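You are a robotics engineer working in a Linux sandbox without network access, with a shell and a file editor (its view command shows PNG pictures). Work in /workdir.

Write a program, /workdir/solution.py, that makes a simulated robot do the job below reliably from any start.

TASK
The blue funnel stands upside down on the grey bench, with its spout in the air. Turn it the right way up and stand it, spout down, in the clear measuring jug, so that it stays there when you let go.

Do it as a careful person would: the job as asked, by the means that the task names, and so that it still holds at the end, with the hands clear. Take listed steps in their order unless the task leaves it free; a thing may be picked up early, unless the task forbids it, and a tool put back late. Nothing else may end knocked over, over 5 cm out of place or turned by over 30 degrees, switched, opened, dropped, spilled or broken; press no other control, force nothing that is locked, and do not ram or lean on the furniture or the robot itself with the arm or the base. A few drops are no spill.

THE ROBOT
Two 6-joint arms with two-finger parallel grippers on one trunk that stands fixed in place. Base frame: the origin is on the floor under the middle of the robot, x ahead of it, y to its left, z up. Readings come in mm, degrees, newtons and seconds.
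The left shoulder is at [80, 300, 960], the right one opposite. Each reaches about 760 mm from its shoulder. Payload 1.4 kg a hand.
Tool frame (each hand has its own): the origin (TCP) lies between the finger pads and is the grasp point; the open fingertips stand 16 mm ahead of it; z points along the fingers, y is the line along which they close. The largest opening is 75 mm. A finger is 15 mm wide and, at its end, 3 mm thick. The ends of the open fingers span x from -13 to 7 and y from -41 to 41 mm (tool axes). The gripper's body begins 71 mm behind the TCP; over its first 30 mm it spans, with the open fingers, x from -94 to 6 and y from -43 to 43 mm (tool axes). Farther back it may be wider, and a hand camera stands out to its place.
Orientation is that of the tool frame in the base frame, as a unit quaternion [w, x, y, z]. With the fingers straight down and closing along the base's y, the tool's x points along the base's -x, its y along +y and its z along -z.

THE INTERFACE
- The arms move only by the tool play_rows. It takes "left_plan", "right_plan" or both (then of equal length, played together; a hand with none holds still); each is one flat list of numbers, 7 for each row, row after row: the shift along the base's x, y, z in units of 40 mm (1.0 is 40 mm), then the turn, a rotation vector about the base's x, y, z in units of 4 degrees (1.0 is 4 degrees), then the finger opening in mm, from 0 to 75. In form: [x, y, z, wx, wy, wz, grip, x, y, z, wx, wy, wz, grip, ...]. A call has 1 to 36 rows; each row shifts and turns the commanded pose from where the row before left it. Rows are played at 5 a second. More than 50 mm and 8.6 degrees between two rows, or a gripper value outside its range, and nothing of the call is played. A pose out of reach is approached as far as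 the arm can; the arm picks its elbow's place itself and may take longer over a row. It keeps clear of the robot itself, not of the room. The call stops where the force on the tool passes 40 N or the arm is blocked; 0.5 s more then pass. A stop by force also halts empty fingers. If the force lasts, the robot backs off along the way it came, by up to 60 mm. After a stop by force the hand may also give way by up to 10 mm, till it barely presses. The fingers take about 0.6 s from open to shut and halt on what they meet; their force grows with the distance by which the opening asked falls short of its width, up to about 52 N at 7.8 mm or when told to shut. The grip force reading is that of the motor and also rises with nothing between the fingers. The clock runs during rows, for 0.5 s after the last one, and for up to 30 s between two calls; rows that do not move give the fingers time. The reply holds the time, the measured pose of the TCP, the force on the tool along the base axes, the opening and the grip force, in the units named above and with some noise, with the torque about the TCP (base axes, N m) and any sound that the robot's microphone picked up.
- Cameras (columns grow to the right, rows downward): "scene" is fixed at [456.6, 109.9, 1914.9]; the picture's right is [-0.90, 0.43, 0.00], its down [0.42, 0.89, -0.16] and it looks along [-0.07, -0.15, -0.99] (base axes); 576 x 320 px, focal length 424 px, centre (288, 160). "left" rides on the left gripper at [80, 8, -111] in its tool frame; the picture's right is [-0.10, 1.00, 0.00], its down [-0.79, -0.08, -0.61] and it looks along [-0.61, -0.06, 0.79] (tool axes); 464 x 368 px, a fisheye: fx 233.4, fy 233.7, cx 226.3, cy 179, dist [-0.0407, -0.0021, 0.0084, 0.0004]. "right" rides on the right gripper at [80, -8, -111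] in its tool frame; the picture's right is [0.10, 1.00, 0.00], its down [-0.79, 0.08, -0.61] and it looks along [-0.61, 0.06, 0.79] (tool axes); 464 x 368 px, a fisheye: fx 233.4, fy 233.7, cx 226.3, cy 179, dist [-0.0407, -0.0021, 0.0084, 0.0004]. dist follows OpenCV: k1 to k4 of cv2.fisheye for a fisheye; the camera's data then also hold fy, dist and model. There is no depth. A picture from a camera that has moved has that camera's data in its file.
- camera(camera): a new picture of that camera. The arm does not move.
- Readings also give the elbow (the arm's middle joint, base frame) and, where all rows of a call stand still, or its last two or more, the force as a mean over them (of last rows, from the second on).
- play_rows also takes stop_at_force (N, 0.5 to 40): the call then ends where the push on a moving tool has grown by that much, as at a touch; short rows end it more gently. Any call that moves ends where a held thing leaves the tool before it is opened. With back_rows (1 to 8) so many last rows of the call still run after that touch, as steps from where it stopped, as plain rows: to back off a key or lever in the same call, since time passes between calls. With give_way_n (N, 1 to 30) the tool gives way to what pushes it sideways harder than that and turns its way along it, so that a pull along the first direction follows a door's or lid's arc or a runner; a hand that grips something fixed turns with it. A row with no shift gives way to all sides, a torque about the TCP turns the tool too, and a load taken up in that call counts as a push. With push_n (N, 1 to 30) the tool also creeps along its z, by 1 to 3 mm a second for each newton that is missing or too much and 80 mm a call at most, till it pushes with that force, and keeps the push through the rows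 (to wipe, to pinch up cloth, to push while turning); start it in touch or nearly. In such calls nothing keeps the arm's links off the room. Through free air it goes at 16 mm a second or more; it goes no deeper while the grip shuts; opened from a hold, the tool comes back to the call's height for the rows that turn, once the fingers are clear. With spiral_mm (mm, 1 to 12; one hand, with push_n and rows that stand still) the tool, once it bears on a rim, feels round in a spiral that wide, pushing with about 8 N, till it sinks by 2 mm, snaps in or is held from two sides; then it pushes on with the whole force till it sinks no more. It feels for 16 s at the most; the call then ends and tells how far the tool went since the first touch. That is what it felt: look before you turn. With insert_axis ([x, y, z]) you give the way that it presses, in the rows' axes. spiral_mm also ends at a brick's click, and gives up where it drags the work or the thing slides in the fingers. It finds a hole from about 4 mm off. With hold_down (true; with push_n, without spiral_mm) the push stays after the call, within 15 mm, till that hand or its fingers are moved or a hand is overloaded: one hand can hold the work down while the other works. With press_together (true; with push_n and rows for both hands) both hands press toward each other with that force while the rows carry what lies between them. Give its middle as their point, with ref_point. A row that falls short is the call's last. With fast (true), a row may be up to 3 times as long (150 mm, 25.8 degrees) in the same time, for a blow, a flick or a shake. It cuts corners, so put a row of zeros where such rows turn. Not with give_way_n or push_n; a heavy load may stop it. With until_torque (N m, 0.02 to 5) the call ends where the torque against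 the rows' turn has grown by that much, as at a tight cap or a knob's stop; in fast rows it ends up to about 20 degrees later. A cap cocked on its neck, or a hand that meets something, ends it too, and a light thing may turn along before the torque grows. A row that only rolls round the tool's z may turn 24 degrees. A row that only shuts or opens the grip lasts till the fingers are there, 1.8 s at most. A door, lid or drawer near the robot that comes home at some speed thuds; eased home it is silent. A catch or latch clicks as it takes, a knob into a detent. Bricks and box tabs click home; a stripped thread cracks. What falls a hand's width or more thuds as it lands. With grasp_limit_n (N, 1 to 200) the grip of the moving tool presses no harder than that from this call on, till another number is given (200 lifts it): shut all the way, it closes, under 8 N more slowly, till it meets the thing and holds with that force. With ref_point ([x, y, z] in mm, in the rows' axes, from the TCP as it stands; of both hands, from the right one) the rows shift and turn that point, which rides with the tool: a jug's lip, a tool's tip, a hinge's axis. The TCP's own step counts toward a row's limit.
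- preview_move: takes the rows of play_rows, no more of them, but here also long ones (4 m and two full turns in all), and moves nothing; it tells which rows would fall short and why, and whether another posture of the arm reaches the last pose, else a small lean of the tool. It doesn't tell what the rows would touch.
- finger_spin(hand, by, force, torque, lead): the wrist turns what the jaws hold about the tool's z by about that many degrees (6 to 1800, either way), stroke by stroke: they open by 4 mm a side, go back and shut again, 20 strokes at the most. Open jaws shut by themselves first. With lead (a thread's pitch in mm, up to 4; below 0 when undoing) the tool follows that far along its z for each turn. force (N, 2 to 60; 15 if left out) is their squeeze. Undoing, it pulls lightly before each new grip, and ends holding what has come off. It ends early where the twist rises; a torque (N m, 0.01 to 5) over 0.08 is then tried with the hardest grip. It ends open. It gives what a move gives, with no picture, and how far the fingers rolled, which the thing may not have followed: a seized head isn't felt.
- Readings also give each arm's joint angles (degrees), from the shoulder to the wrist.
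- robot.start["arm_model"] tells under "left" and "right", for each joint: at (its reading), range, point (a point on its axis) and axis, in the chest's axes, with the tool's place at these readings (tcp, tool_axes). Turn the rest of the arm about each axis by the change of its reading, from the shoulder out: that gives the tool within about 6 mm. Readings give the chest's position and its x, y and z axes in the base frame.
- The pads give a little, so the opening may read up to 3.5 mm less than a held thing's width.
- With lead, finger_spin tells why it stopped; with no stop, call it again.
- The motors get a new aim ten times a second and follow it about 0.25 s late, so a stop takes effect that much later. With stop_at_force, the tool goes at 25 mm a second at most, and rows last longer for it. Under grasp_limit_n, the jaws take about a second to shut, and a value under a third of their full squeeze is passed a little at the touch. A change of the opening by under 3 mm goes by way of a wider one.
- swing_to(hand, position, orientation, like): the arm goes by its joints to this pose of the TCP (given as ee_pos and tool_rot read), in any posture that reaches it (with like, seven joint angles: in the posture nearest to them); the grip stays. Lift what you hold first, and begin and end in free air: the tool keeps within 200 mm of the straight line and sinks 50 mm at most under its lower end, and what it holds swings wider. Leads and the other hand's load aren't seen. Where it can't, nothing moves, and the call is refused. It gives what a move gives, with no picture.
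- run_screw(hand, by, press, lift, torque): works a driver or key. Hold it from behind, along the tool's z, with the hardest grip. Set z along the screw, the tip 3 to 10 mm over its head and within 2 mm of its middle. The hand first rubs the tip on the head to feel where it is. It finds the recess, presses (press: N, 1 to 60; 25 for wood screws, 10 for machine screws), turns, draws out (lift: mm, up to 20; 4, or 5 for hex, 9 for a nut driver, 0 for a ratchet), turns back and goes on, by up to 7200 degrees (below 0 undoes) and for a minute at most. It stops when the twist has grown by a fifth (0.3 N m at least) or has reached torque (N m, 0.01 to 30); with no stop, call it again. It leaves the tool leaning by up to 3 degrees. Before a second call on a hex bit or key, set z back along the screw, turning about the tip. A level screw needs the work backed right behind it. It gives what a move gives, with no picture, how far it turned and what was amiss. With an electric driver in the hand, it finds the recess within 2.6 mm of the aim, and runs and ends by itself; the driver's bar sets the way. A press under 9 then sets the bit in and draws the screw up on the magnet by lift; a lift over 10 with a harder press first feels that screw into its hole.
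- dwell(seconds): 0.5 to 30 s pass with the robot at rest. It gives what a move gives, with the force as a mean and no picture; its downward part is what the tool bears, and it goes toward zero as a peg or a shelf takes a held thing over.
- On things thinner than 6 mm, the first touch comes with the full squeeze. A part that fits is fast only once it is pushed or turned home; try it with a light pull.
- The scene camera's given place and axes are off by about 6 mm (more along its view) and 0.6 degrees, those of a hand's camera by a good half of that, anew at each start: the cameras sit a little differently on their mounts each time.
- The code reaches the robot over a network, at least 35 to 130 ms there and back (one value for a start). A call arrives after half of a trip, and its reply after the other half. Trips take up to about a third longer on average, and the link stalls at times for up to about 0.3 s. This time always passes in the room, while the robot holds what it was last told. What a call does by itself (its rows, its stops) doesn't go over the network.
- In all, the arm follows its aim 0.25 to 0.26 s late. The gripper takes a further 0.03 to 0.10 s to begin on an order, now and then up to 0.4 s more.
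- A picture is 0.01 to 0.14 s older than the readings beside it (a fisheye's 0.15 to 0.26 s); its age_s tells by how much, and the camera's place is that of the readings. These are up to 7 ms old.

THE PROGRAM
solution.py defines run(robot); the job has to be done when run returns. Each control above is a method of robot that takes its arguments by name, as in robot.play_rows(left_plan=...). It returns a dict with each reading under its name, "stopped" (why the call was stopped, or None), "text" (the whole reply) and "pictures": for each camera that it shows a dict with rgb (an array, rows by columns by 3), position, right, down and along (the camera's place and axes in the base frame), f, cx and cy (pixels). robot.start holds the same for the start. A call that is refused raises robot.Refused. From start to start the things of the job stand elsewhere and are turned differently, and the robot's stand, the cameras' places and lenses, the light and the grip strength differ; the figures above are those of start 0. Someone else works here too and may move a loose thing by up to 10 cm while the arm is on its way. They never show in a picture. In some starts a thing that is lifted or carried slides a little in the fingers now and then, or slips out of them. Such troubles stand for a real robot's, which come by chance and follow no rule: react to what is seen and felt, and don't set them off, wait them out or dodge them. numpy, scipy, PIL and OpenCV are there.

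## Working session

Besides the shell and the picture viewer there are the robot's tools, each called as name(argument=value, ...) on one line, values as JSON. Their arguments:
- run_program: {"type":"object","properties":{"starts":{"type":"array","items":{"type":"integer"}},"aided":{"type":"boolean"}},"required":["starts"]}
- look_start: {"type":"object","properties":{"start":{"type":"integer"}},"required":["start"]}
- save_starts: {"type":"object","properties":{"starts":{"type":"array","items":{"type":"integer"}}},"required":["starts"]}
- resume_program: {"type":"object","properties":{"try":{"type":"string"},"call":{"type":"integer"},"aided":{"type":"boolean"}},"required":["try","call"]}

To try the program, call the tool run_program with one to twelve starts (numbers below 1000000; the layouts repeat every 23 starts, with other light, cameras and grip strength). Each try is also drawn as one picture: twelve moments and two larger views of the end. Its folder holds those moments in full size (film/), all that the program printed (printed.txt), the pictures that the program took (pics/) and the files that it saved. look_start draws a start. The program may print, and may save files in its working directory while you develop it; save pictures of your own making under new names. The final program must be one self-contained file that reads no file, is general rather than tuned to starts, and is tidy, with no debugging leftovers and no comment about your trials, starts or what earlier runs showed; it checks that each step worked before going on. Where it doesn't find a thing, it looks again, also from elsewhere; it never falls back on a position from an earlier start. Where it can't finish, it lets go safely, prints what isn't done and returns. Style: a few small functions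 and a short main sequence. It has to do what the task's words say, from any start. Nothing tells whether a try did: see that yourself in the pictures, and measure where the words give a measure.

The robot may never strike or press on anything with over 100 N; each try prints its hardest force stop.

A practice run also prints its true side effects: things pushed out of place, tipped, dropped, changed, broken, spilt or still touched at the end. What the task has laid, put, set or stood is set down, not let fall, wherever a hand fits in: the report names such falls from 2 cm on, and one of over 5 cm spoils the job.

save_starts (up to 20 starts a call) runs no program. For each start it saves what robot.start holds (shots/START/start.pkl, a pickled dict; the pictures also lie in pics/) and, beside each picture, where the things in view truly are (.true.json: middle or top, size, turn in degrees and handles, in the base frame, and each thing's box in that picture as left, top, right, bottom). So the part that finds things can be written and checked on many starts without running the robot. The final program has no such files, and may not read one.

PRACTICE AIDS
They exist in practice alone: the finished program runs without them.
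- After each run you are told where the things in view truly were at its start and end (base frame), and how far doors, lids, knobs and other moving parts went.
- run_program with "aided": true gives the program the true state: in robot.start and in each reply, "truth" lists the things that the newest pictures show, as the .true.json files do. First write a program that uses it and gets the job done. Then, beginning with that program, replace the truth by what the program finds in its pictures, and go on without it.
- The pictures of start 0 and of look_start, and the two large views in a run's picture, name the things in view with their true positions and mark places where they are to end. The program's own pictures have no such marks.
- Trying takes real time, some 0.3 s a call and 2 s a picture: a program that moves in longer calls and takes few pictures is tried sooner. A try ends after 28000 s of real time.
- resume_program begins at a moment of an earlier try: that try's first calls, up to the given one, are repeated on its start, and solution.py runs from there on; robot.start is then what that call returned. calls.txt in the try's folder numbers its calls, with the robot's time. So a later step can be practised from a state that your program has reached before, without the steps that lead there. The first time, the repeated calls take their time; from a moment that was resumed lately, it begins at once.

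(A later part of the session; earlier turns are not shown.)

View /workdir/pics/jugs.png

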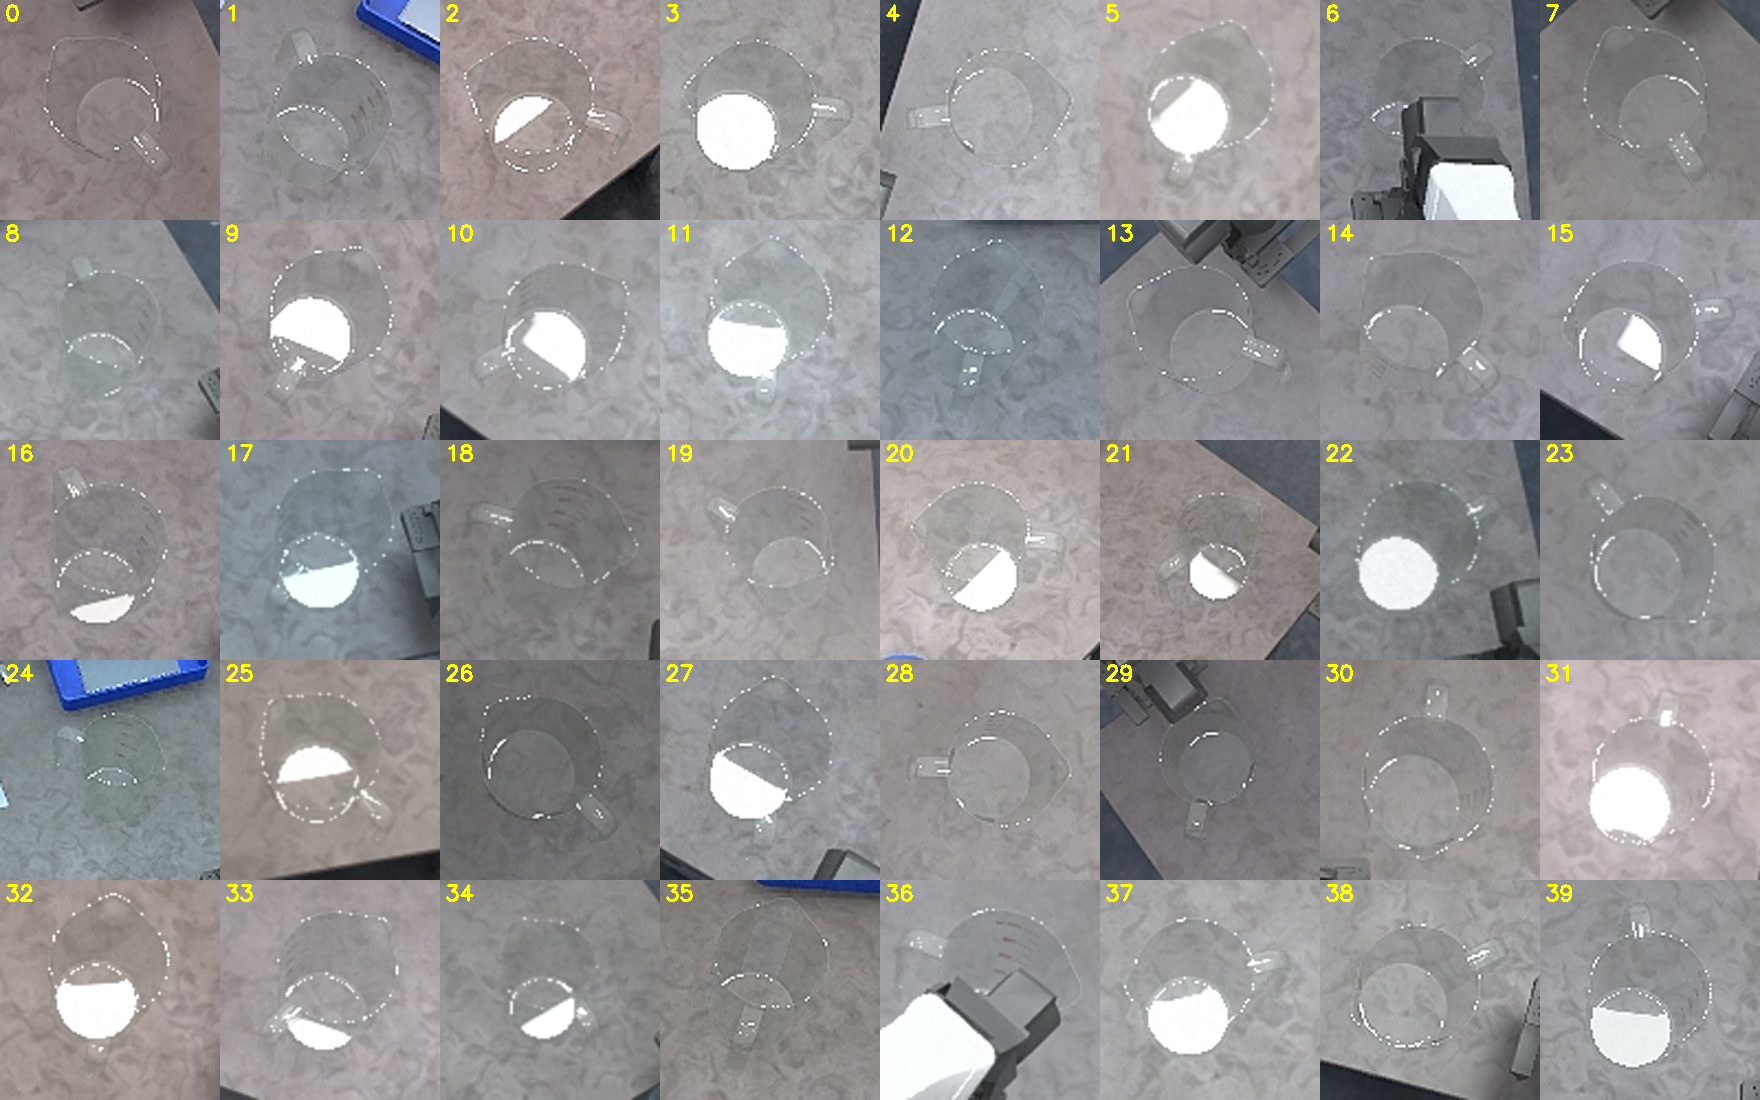

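View /workdir/pics/hands.png

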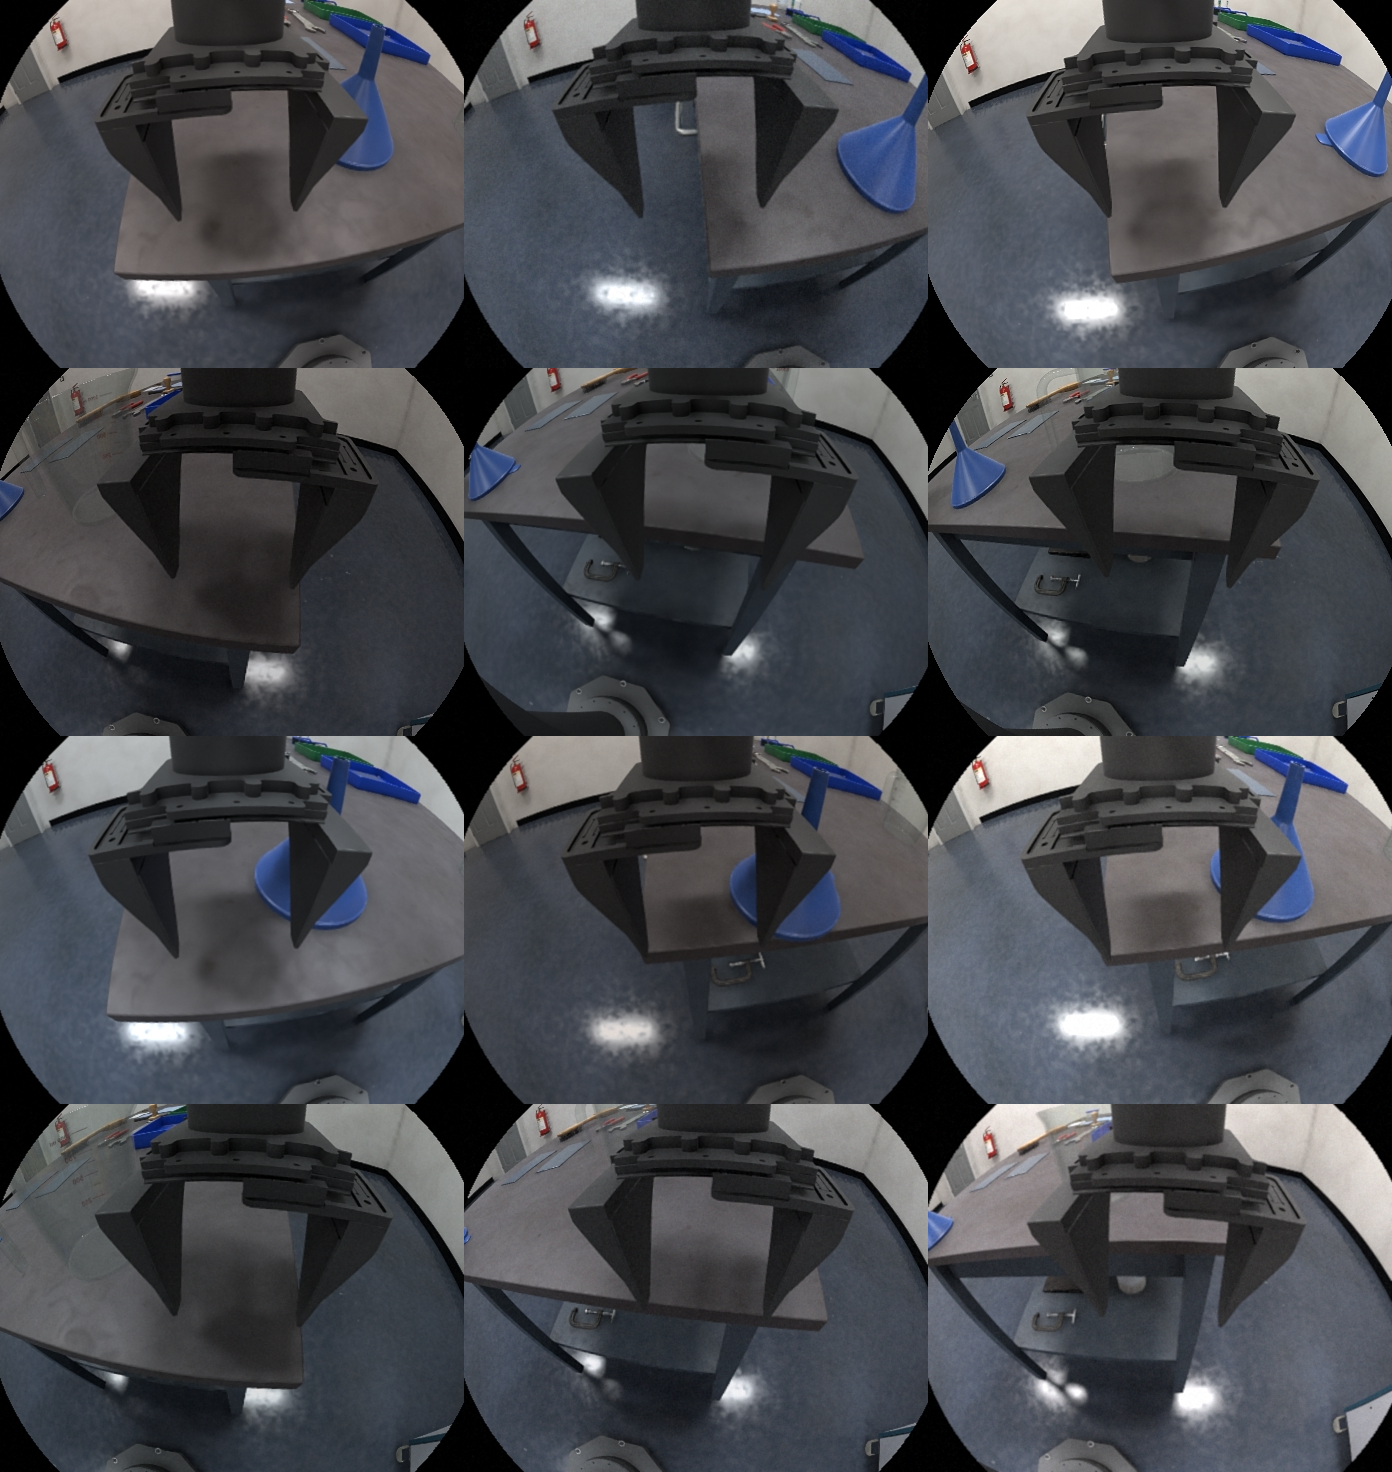

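```bash
cd /workdir; cat > solution.py <<'E'
import numpy as np, pickle
from scipy.spatial.transform import Rotation as Rot
LOG=[]
def pose(r,h):
    q=r[h+'_tool_rot']; return np.array(r[h+'_ee_pos'],float),Rot.from_quat([q[1],q[2],q[3],q[0]]).as_matrix()
def rows(p0,R0,p1,R1,g,step=30,ang=6):
    d=p1-p0; w=np.degrees(Rot.from_matrix(R1@R0.T).as_rotvec())
    n=int(max(1,np.ceil(np.linalg.norm(d)/step),np.ceil(np.linalg.norm(w)/ang)))
    return [*(d/n/40),*(w/n/4),g]*n+[0,0,0,0,0,0,g]*2
def frame(z,x):
    z=np.array(z,float);z/=np.linalg.norm(z);x=np.array(x,float);x-=z*(x@z);x/=np.linalg.norm(x)
    return np.column_stack([x,np.cross(z,x),z])
def run(robot):
    st=robot.start; print(st.get('truth'))
    cmd={h:pose(st,h) for h in('left','right')}
    def go(h,p,R,g=75):
        p=np.array(p,float)
        r=robot.play_rows(**{h+'_plan':[float(v) for v in rows(*cmd[h],p,R,g)]})
        cmd[h]=(p,R); pm,Rm=pose(r,h)
        print(h,p,'err',(pm-p).round(1),np.degrees(Rot.from_matrix(Rm@R.T).as_rotvec()).round(1),r['stopped'],r[h+'_joint angles'],list(r['pictures']))
        LOG.append(r); return r
    def cam(c):
        r=robot.camera(camera=c); LOG.append(r); return r
    D=frame([0,0,-1],[-1,0,0])
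    r=go('left',[399,300,1050],D); print(r['text'])
    go('right',[399,-300,1050],D)
    r=cam('scene'); print(r['text'], r.keys())
    go('left',[450,179,1030],D); cam('left')
    go('left',[503,179,1010],D); cam('left')
    go('left',[400,179,1030],D); cam('left')
    go('left',[370,179,930],D); cam('left')
    go('left',[370,300,1050],D)
    go('right',[420,-129,1080],D); cam('right')
    go('right',[499,-129,1060],D); cam('right')
    go('right',[330,-129,1060],D); cam('right')
    go('right',[330,-129,980],D); cam('right')
    pickle.dump(LOG,open('log.pkl','wb'))
E
```

```text
(no output)
```

run_program(starts=[0], aided=true)

```text
start 0: the program ran to its end; ended at 17 s after 20 calls; force stops 0; side effects: none; picture: runs/003_start0/film.png
truly, at the start (base frame, mm): funnel middle [503.0, 179.0, 912.0], turned 37.0 degrees; measuring jug middle [495.0, -115.0, 922.0], turned 105.0 degrees; steel coupon middle [720.0, 260.0, 851.0], turned 174.0 degrees; steel coupon middle [740.0, 140.0, 851.0], turned -175.0 degrees
truly, at the end (base frame, mm): funnel middle [503.0, 179.0, 912.0], turned 37.0 degrees; measuring jug middle [495.0, -115.0, 922.0], turned 105.0 degrees
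tre': [720.0, 260.0, 851.0], 'size': [170.0, 75.0, 3.0], 'yaw': 174.0, 'tilt': 0, 'foot_top_z': [850.0, 853.0]}, {'name': 'steel coupon', 'centre': [740.0, 140.0, 851.0], 'size': [170.0, 75.0, 3.0], 'yaw': -175.0, 'tilt': 0, 'foot_top_z': [850.0, 853.0]}]
left [ 399.  300. 1050.] err [  4.4   0.3 -39.5] [ 0.3 -2.1 -0.1] None [0.1, 25.1, 0.0, 66.5, 86.3, 90.3, -0.1] []
time: 1.6
left_ee_pos: [403.4, 300.3, 1010.5]
left_tool_rot: [0.018, 0.001, 1.0, 0.003]
left_contact_force: [-4.8, -0.3, -3.9]
left_moment: [0.02, -0.2, 0.02]
left_opening: 75.0
left_finger_force: 0.0
left_joint angles: [0.1, 25.1, 0.0, 66.5, 86.3, 90.3, -0.1]
left_elbow: [192.0, 300.0, 1199.1]
left hand out of reach, approached as far as the arm can: row 5 (row 5: joint 4 at its end (1 is at the shoulder); short by 14.0 mm and 0.0 degrees)
right_ee_pos: [396.9, -299.1, 884.3]
right_tool_rot: [-0.001, -0.002, 1.0, 0.004]
right_contact_force: [-0.7, -0.5, 0.5]
right_moment: [0.0, -0.01, 0.02]
right_opening: 75.0
right_finger_force: 0.1
right_joint angles: [-0.1, 26.8, 0.0, 93.3, 60.0, 89.6, -0.2]
right_elbow: [198.9, -300.0, 1196.0]
left joints allow a turn about the tool's z of: [120.0, -120.0]
chest position: [0.2, -0.1, 960.0]
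chest axes: [[1.0, 0.0, 0.0], [0.0, 1.0, 0.0], [0.0, 0.0, 1.0]]
right [ 399. -300. 1050.] err [ -1.6   0.6 -42.3] [0.2 0.1 0.2] None [0.0, 25.7, 0.0, 66.6, 87.8, 89.8, -0.1] []
taken dict_keys(['stopped', 'text', 'taken', 'truth', 'pictures'])
left [ 450.  179. 1030.] err [-24.3  73.  -30.8] [-0.2 -2.7 -0.3] None [6.7, 30.6, 0.0, 60.8, 85.8, 90.1, 6.5] []
left [ 503.  179. 1010.] err [-60.8  72.5 -18.6] [-0.3 -3.4  0. ] None [6.5, 34.1, 0.0, 57.0, 85.4, 90.1, 6.5] []
left [ 400.  179. 1030.] err [-68.9  74.1 -20.3] [ 0.  -0.3 -0.1] None [8.5, 10.3, 0.0, 86.6, 82.8, 90.1, 8.4] []
left [370. 179. 930.] err [-67.5  74.  -19.8] [-0.1 -0.7 -0.2] None [9.4, 5.5, 0.0, 114.7, 59.0, 90.0, 9.2] []
left [ 370.  300. 1050.] err [-69.9  72.4 -20.6] [ 0.3 -1.1  0.1] None [-14.3, 4.5, 0.0, 88.4, 85.9, 90.0, -14.2] []
right [ 420. -129. 1080.] err [ -22.2 -152.2  -71.1] [ 0.3 -0.2  0.3] None [2.7, 25.7, 0.0, 66.3, 87.8, 89.7, 2.4] []
right [ 499. -129. 1060.] err [ -84.4 -151.1  -54.5] [ 0.5 -1.3  0.1] None [2.8, 29.0, 0.0, 61.9, 87.8, 89.7, 2.6] []
right [ 330. -129. 1060.] err [ -80.2 -151.2  -55.7] [ 0.5 -1.1  0.2] None [4.6, -9.0, 0.0, 107.1, 80.7, 89.7, 4.4] []
right [ 330. -129.  980.] err [ -81.7 -151.3  -53.9] [ 0.5 -1.4  0.1] None [4.6, -8.6, 0.0, 124.6, 62.5, 89.7, 4.5] []
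```

```bash
cd /workdir; ls -R runs/003_start0 | head -60; cat runs/003_start0/calls.txt | cut -c1-200 | head -30; head -c 1200 runs/003_start0/printed.txt
```

```text
runs/003_start0:
calls.txt
film
film.png
log.pkl
pics
printed.txt
solution.py

runs/003_start0/film:
00_0s.png
01_0s.png
02_3s.png
03_3s.png
04_3s.png
05_9s.png
06_9s.png
07_15s.png
08_15s.png
09_15s.png
10_17s.png
11_17s.png

runs/003_start0/pics:
000_left.json
000_left.png
000_right.json
000_right.png
000_scene.json
000_scene.png
003_scene.json
003_scene.png
005_left.json
005_left.png
007_left.json
007_left.png
009_left.json
009_left.png
012_left.json
012_left.png
015_right.json
015_right.png
017_right.json
017_right.png
020_right.json
020_right.png
022_right.json
022_right.png
1 1.6 s play_rows
2 3.1 s play_rows
3 3.1 s camera
4 4.3 s play_rows
5 4.4 s camera
6 5.1 s play_rows
7 5.2 s camera
8 6.9 s play_rows
9 7.0 s camera
10 8.7 s play_rows
11 8.8 s camera
12 10.9 s play_rows
13 11.7 s play_rows
14 11.7 s camera
15 12.5 s play_rows
16 12.6 s camera
17 14.7 s play_rows
18 14.8 s camera
19 16.5 s play_rows
20 16.5 s camera
[{'name': 'funnel', 'centre': [503.0, 179.0, 912.0], 'size': [135.0, 115.0, 125.0], 'yaw': 37.0, 'tilt': 0, 'foot_top_z': [850.0, 975.0]}, {'name': 'measuring jug', 'centre': [495.0, -115.0, 922.0], 'size': [173.0, 120.0, 145.0], 'yaw': 105.0, 'tilt': 0, 'foot_top_z': [850.0, 995.0], 'handles': [[474.0, -37.0, 930.0]]}, {'name': 'steel coupon', 'centre': [720.0, 260.0, 851.0], 'size': [170.0, 75.0, 3.0], 'yaw': 174.0, 'tilt': 0, 'foot_top_z': [850.0, 853.0]}, {'name': 'steel coupon', 'centre': [740.0, 140.0, 851.0], 'size': [170.0, 75.0, 3.0], 'yaw': -175.0, 'tilt': 0, 'foot_top_z': [850.0, 853.0]}]
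left [ 399.  300. 1050.] err [  4.4   0.3 -39.5] [ 0.3 -2.1 -0.1] None [0.1, 25.1, 0.0, 66.5, 86.3, 90.3, -0.1] []
time: 1.6
left_ee_pos: [403.4, 300.3, 1010.5]
left_tool_rot: [0.018, 0.001, 1.0, 0.003]
left_contact_force: [-4.8, -0.3, -3.9]
left_moment: [0.02, -0.2, 0.02]
left_opening: 75.0
left_finger_force: 0.0
left_joint angles: [0.1, 25.1, 0.0, 66.5, 86.3, 90.3, -0.1]
left_elbow: [192.0, 300.0, 1199.1]
left hand out of reach, approached as far as the arm can: row 5 (row 5: joint 4 at its end (1 is at the shoulder); short by 14.0 mm and 0.0 degrees)
right_ee_pos: [396.9, -299.1, 884
```

View /workdir/runs/003_start0/film.png

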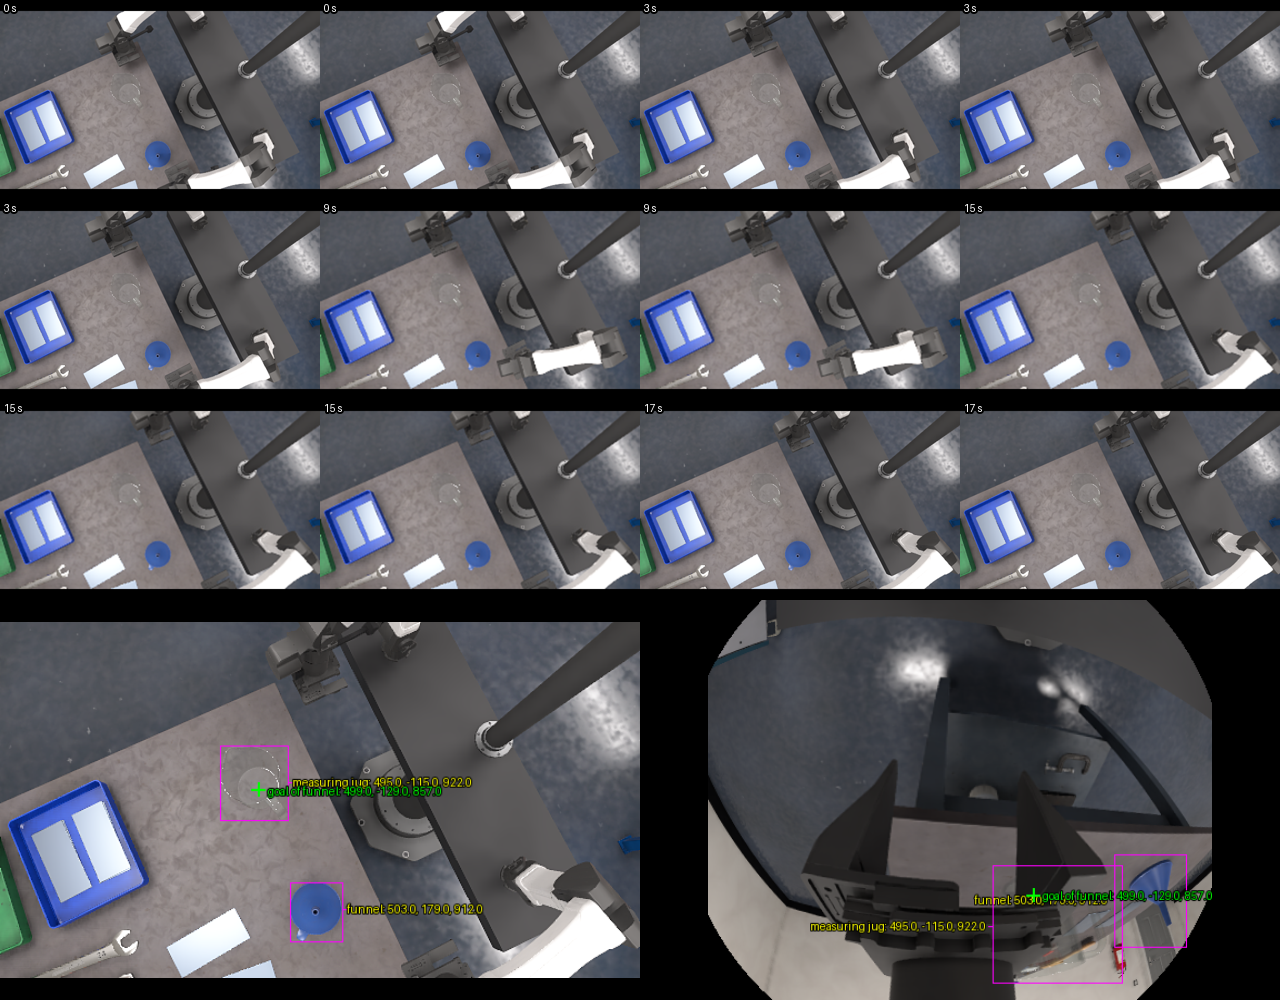

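```bash
cd /workdir; cat > kin.py <<'E'
import numpy as np
from scipy.spatial.transform import Rotation as Rot
def unit(v):
    v=np.asarray(v,float); return v/np.linalg.norm(v)
def frame(z,x):
    z=unit(z);x=np.array(x,float);x=unit(x-z*(x@z))
    return np.column_stack([x,np.cross(z,x),z])
def pose(r,h):
    q=r[h+'_tool_rot']; return np.array(r[h+'_ee_pos'],float),Rot.from_quat([q[1],q[2],q[3],q[0]]).as_matrix()
LO=np.array([-148,-88,2,-88,2,-118.]);HI=np.array([173,118,175,88,178,118.])
def ik(h,p,R):
    s=1 if h=='left' else -1
    W=p+R@np.array([-44.3,0,-166.8])-np.array([60,300*s,960])
    az=np.arctan2(W[1],W[0]); e=np.array([np.cos(az),np.sin(az),0]); n=np.array([-e[1],e[0],0])
    z=R[:,2]; el=np.arctan2(z[2],z@e)
    u=np.cos(el)*e+[0,0,np.sin(el)]
    P=W-73.3*u; r,hh=P@e-20,P[2]; d=np.hypot(r,hh)
    a,b=264,252.3
    if d>a+b or d<20: return None
    up=np.arctan2(hh,r)+np.arccos((a*a+d*d-b*b)/(2*a*d))
    fo=np.arctan2(hh-a*np.sin(up),r-a*np.cos(up))
    q2=90-np.degrees(up); q3=90-q2+13.77-np.degrees(fo); q4=90-q2-q3-np.degrees(el)
    q4=(q4+180)%360-180
    q5=90+s*np.degrees(np.arcsin(np.clip(z@n,-1,1)))
    x0=np.cross(n,u); y0=np.cross(z,x0)
    q6=-s*np.degrees(np.arctan2(R[:,0]@y0,R[:,0]@x0))
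    return np.array([-s*np.degrees(az),q2,q3,q4,q5,q6])
def margin(h,p,R):
    q=ik(h,p,R)
    return -99 if q is None else np.minimum(q-LO,HI-q).min()
def fk(model,h,q7):
    m=model[h]; p=np.array(m['tcp']); R=np.array(m['tool_axes']).T
    for i in range(6,-1,-1):
        G=Rot.from_rotvec(np.array(m['axis'][i])*np.radians(q7[i]-m['at'][i])).as_matrix()
        c=np.array(m['point'][i]); p=G@(p-c)+c; R=G@R
    return p+[0,0,960],R
E
cat > t3.py <<'E'
from kin import *
import pickle
np.set_printoptions(precision=1,suppress=True,linewidth=150)
st=pickle.load(open('shots/0/start.pkl','rb'))
for r in pickle.load(open('runs/003_start0/log.pkl','rb'))[:8]:
    if 'left_ee_pos' in r:
        for h in('left','right'): print(ik(h,*pose(r,h)),r[h+'_joint angles'])
rng=np.random.default_rng(0)
for h in('left','right'):
  for i in range(4):
    q=np.array([rng.uniform(-50,50),rng.uniform(0,50),0,rng.uniform(50,120),rng.uniform(-60,60),rng.uniform(30,150),rng.uniform(-100,100)])
    print(q,ik(h,*fk(st['arm_model'],h,q)))
E
python3 t3.py
```

```text
[ 0.1 25.2 66.4 86.3 90.3 -0. ] [0.1, 25.1, 0.0, 66.5, 86.3, 90.3, -0.1]
[-0.  26.9 93.2 60.  89.5 -0.3] [-0.1, 26.8, 0.0, 93.3, 60.0, 89.6, -0.2]
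[ 0.1 25.2 66.4 86.3 90.3 -0. ] [0.1, 25.1, 0.0, 66.5, 86.2, 90.3, -0.1]
[ 0.  25.8 66.5 87.8 89.8 -0.2] [0.0, 25.7, 0.0, 66.6, 87.8, 89.8, -0.1]
[ 6.7 30.7 60.7 85.9 90.1  6.4] [6.7, 30.6, 0.0, 60.8, 85.8, 90.1, 6.5]
[ 0.  25.7 66.6 87.7 89.8 -0.2] [0.1, 25.7, 0.0, 66.5, 87.8, 89.8, -0.1]
[ 6.5 34.3 56.8 85.5 90.   6.5] [6.5, 34.1, 0.0, 57.0, 85.4, 90.1, 6.5]
[ 0.  25.7 66.6 87.7 89.8 -0.2] [0.1, 25.7, 0.0, 66.5, 87.8, 89.8, -0.1]
[ 8.5 10.3 86.6 82.8 90.1  8.4] [8.5, 10.3, 0.0, 86.6, 82.8, 90.1, 8.4]
[ 0.  25.7 66.5 87.7 89.8 -0.2] [0.1, 25.7, 0.0, 66.5, 87.8, 89.8, -0.1]
[ 13.7  13.5   0.   52.9 -58.  127.6  82.6] [ 13.7  13.5  52.9 -58.  127.6  82.5]
[ 10.7  36.5   0.   88.1  52.2 127.9 -99.5] [ 10.7  36.5  88.1  52.2 127.9 -99.4]
[ 35.7   1.7   0.  101.1 -38.9 133.6   8.3] [ 35.8   1.7 101.  -38.9 133.6   8.3]
[-20.   21.1   0.   52.  -45.1 110.5  29.4] [-20.   21.1  51.9 -45.  110.5  29.4]
[ 11.5  19.2   0.  119.8  57.7 112.3  30.1] [ 11.5  19.2 119.8  57.7 112.3  30.1]
[ 18.8  19.4   0.   59.5  26.6  93.  -38. ] [ 18.9  19.5  59.3  26.6  93.1 -38. ]
[ -1.4  44.5   0.  115.4 -17.1  98.6 -35.6] [ -1.4  44.5 115.3 -17.   98.6 -35.6]
[ 9.4 16.9  0.  77.4 46.8 57.3 24.6] [ 9.4 17.  77.3 46.9 57.2 24.6]
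```

```bash
cd /workdir; cat > solution.py <<'E'
import numpy as np, pickle, sys
sys.path.insert(0,'/workdir')
from kin import *
LOG=[]
def rows(p0,R0,p1,R1,g,step=30,ang=6):
    d=p1-p0; w=np.degrees(Rot.from_matrix(R1@R0.T).as_rotvec())
    n=int(max(1,np.ceil(np.linalg.norm(d)/step),np.ceil(np.linalg.norm(w)/ang)))
    return [*(d/n/40),*(w/n/4),g]*n+[0,0,0,0,0,0,g]*2
def aim(h,T,dist,el,roll=0,yaw=0):
    s=1 if h=='left' else -1
    az=np.arctan2(T[1]-300*s,T[0]-60)+np.radians(yaw); el=np.radians(el)
    z=np.array([np.cos(az)*np.cos(el),np.sin(az)*np.cos(el),np.sin(el)])
    R=frame(z,[-np.cos(az),-np.sin(az),-1])@Rot.from_euler('z',roll,degrees=True).as_matrix()
    return np.array(T)-dist*z,R
F=[503,179,920];J=[499,-129,950]
PL=[aim('left',F,170,-50),aim('left',F,110,-60),aim('left',F,110,-40,60),aim('left',F,110,-25,90),aim('left',F,170,-50,0)]
PR=[aim('right',J,200,-50),aim('right',J,130,-60),aim('right',J,130,-40,-60),aim('right',J,130,-25,-90),aim('right',J,170,-50,0)]
def run(robot):
    st=robot.start
    cur={h:pose(st,h) for h in('left','right')}
    def go(h,p,R,g=75):
        p=np.array(p,float)
        r=robot.play_rows(**{h+'_plan':[float(v) for v in rows(*cur[h],p,R,g)]})
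        cur[h]=pm,Rm=pose(r,h)
        print(h,p.round(),'err',(pm-p).round(1),np.degrees(Rot.from_matrix(Rm@R.T).as_rotvec()).round(1),r['stopped'],r[h+'_joint angles'],r[h+'_contact_force'],'reach' in r['text'])
        LOG.append(r); return r
    def cam(c):
        r=robot.camera(camera=c); LOG.append(r); return r
    D=frame([0,0,-1],[-1,0,0])
    go('left',[350,300,990],D)
    go('right',[350,-300,990],D)
    for h,P in(('left',PL),('right',PR)):
        for p,R in P:
            go(h,p,R); robot.dwell(seconds=0.5); cam(h)
    pickle.dump(LOG,open('log.pkl','wb'))
if __name__=='__main__':
    for h,P in(('left',PL),('right',PR)):
        for p,R in P: print(p.round(),ik(h,p,R).round())
E
python3 solution.py
```

```text
[ 398.  208. 1050.] [ 15.  -9. 103.  46.  90.   0.]
[ 450.  193. 1015.] [15. 11. 86. 52. 90. -0.]
[422. 201. 991.] [ 24. -13. 129.  14.  96. -55.]
[407. 205. 966.] [ 27. -18. 156. -23. 101. -85.]
[ 398.  208. 1050.] [ 15.  -9. 103.  46.  90.   0.]
[ 379. -176. 1103.] [21. -7. 89. 58. 90. -0.]
[ 438. -153. 1063.] [21. 14. 72. 64. 90.  0.]
[ 406. -165. 1034.] [ 30. -15. 121.  24.  96. -55.]
[ 389. -172. 1005.] [ 34. -26. 151.  -9. 101. -85.]
[ 397. -169. 1080.] [21. -5. 92. 52. 90. -0.]
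```

run_program(starts=[0])

```text
start 0: the program ran to its end; ended at 42 s after 32 calls; force stops 0; side effects: none; picture: runs/004_start0/film.png
truly, at the start (base frame, mm): funnel middle [503.0, 179.0, 912.0], turned 37.0 degrees; measuring jug middle [495.0, -115.0, 922.0], turned 105.0 degrees; steel coupon middle [720.0, 260.0, 851.0], turned 174.0 degrees; steel coupon middle [740.0, 140.0, 851.0], turned -175.0 degrees
truly, at the end (base frame, mm): funnel middle [443.0, 144.0, 912.0], turned 41.0 degrees; measuring jug middle [495.0, -115.0, 922.0], turned 105.0 degrees; steel coupon middle [720.0, 260.0, 851.0], turned 174.0 degrees; steel coupon middle [740.0, 140.0, 851.0], turned -175.0 degrees
left [350. 300. 990.] err [ 0.   0.4 -4.1] [ 0.1  0.5 -0.1] None [0.0, 14.1, 0.0, 87.5, 78.9, 90.1, -0.1] [0.7, -0.3, -2.4] False
right [ 350. -300.  990.] err [-0.3  1.  -4.5] [0.2 1.  0.1] None [0.1, 14.4, 0.0, 87.2, 79.3, 89.8, -0.1] [0.4, -1.2, -2.3] False
left [ 398.  208. 1050.] err [0.4 0.3 2.4] [-0.8  0.3  0.4] None [14.8, -8.4, 0.0, 102.1, 46.3, 89.2, 0.5] [3.1, -0.3, 2.7] False
left [ 450.  193. 1015.] err [-0.8  0.   2. ] [-0.  -1.2 -0.4] None [15.5, 10.0, 0.0, 87.8, 51.1, 90.3, -0.2] [-4.5, 1.9, -2.8] False
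left [422. 201. 991.] err [ 0.8  0.4 -1.6] [0.8 0.5 0.8] None [24.0, -11.9, 0.0, 128.5, 14.5, 97.6, -54.2] [2.8, -1.3, 1.0] False
left [407. 205. 966.] err [ 0.3 -0.7  2. ] [-0.4  0.2 -0.3] None [27.0, -18.5, 0.0, 155.8, -21.8, 100.1, -84.8] [2.5, -0.5, 1.0] False
left [ 398.  208. 1050.] err [-1.7 -0.9 -1.9] [ 0.8 -0.6 -0.2] None [16.0, -9.4, 0.0, 104.2, 44.7, 91.0, -0.3] [-2.2, -0.3, -2.1] False
right [ 379. -176. 1103.] err [ 1.  -0.3  2.9] [ 0.7 -0.4 -0.3] None [21.0, -7.2, 0.0, 88.8, 57.8, 89.7, 0.3] [2.7, 0.1, 2.8] False
right [ 438. -153. 1063.] err [-1.6 -0.7  2.9] [-0.1 -0.7  0. ] None [21.4, 13.1, 0.0, 72.8, 63.5, 90.4, -0.1] [-3.5, -1.1, -2.9] False
right [ 406. -165. 1034.] err [ 1.5 -1.3 -1.8] [-0.5  0.5 -0.4] None [29.5, -14.1, 0.0, 120.3, 24.7, 96.8, -54.6] [2.9, 0.7, 0.9] False
right [ 389. -172. 1005.] err [ 0.2  0.9 -0. ] [0.1 0.  0.4] None [33.4, -25.7, 0.0, 150.5, -9.4, 100.6, -84.8] [1.7, 0.0, 0.9] False
right [ 397. -169. 1080.] err [-0.9 -0.7  0.4] [-0.4 -0.6  0.1] None [21.5, -5.1, 0.0, 92.9, 51.9, 90.6, -0.3] [-1.5, -0.4, -2.4] False
```

```bash
cd /workdir; cat > sheet.py <<'E'
import sys,glob,cv2,numpy as np
def sheet(files,out,cols=3,scale=1.0,flip=True):
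    ims=[]
    for f in files:
        im=cv2.imread(f) if isinstance(f,str) else f
        if isinstance(f,str):
            if flip and 'scene' not in f and 'film' not in f: im=im[::-1,::-1].copy()
        im=cv2.resize(im,None,fx=scale,fy=scale,interpolation=cv2.INTER_CUBIC if scale>1 else cv2.INTER_AREA)
        if isinstance(f,str): cv2.putText(im,f.split('/')[-1][:-4],(5,16),0,0.5,(0,255,255),1)
        ims.append(im)
    H=max(i.shape[0] for i in ims);W=max(i.shape[1] for i in ims)
    rows=(len(ims)+cols-1)//cols
    S=np.zeros((rows*H,cols*W,3),np.uint8)
    for k,i in enumerate(ims): S[k//cols*H:k//cols*H+i.shape[0],k%cols*W:k%cols*W+i.shape[1]]=i
    cv2.imwrite(out,S)
if __name__=='__main__':
    sheet(sys.argv[4:],sys.argv[1],int(sys.argv[2]),float(sys.argv[3]))
E
ls runs/004_start0/pics/*png; python3 sheet.py pics/a.png 3 1.3 $(ls runs/004_start0/pics/*_left.png | tail -5); python3 sheet.py pics/b.png 3 1.3 $(ls runs/004_start0/pics/*_right.png | tail -5)
```

```text
runs/004_start0/pics/000_left.png
runs/004_start0/pics/000_right.png
runs/004_start0/pics/000_scene.png
runs/004_start0/pics/006_left.png
runs/004_start0/pics/009_left.png
runs/004_start0/pics/013_left.png
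runs/004_start0/pics/016_left.png
runs/004_start0/pics/020_left.png
runs/004_start0/pics/023_right.png
runs/004_start0/pics/027_right.png
runs/004_start0/pics/031_right.png
runs/004_start0/pics/034_right.png
runs/004_start0/pics/038_right.png
```

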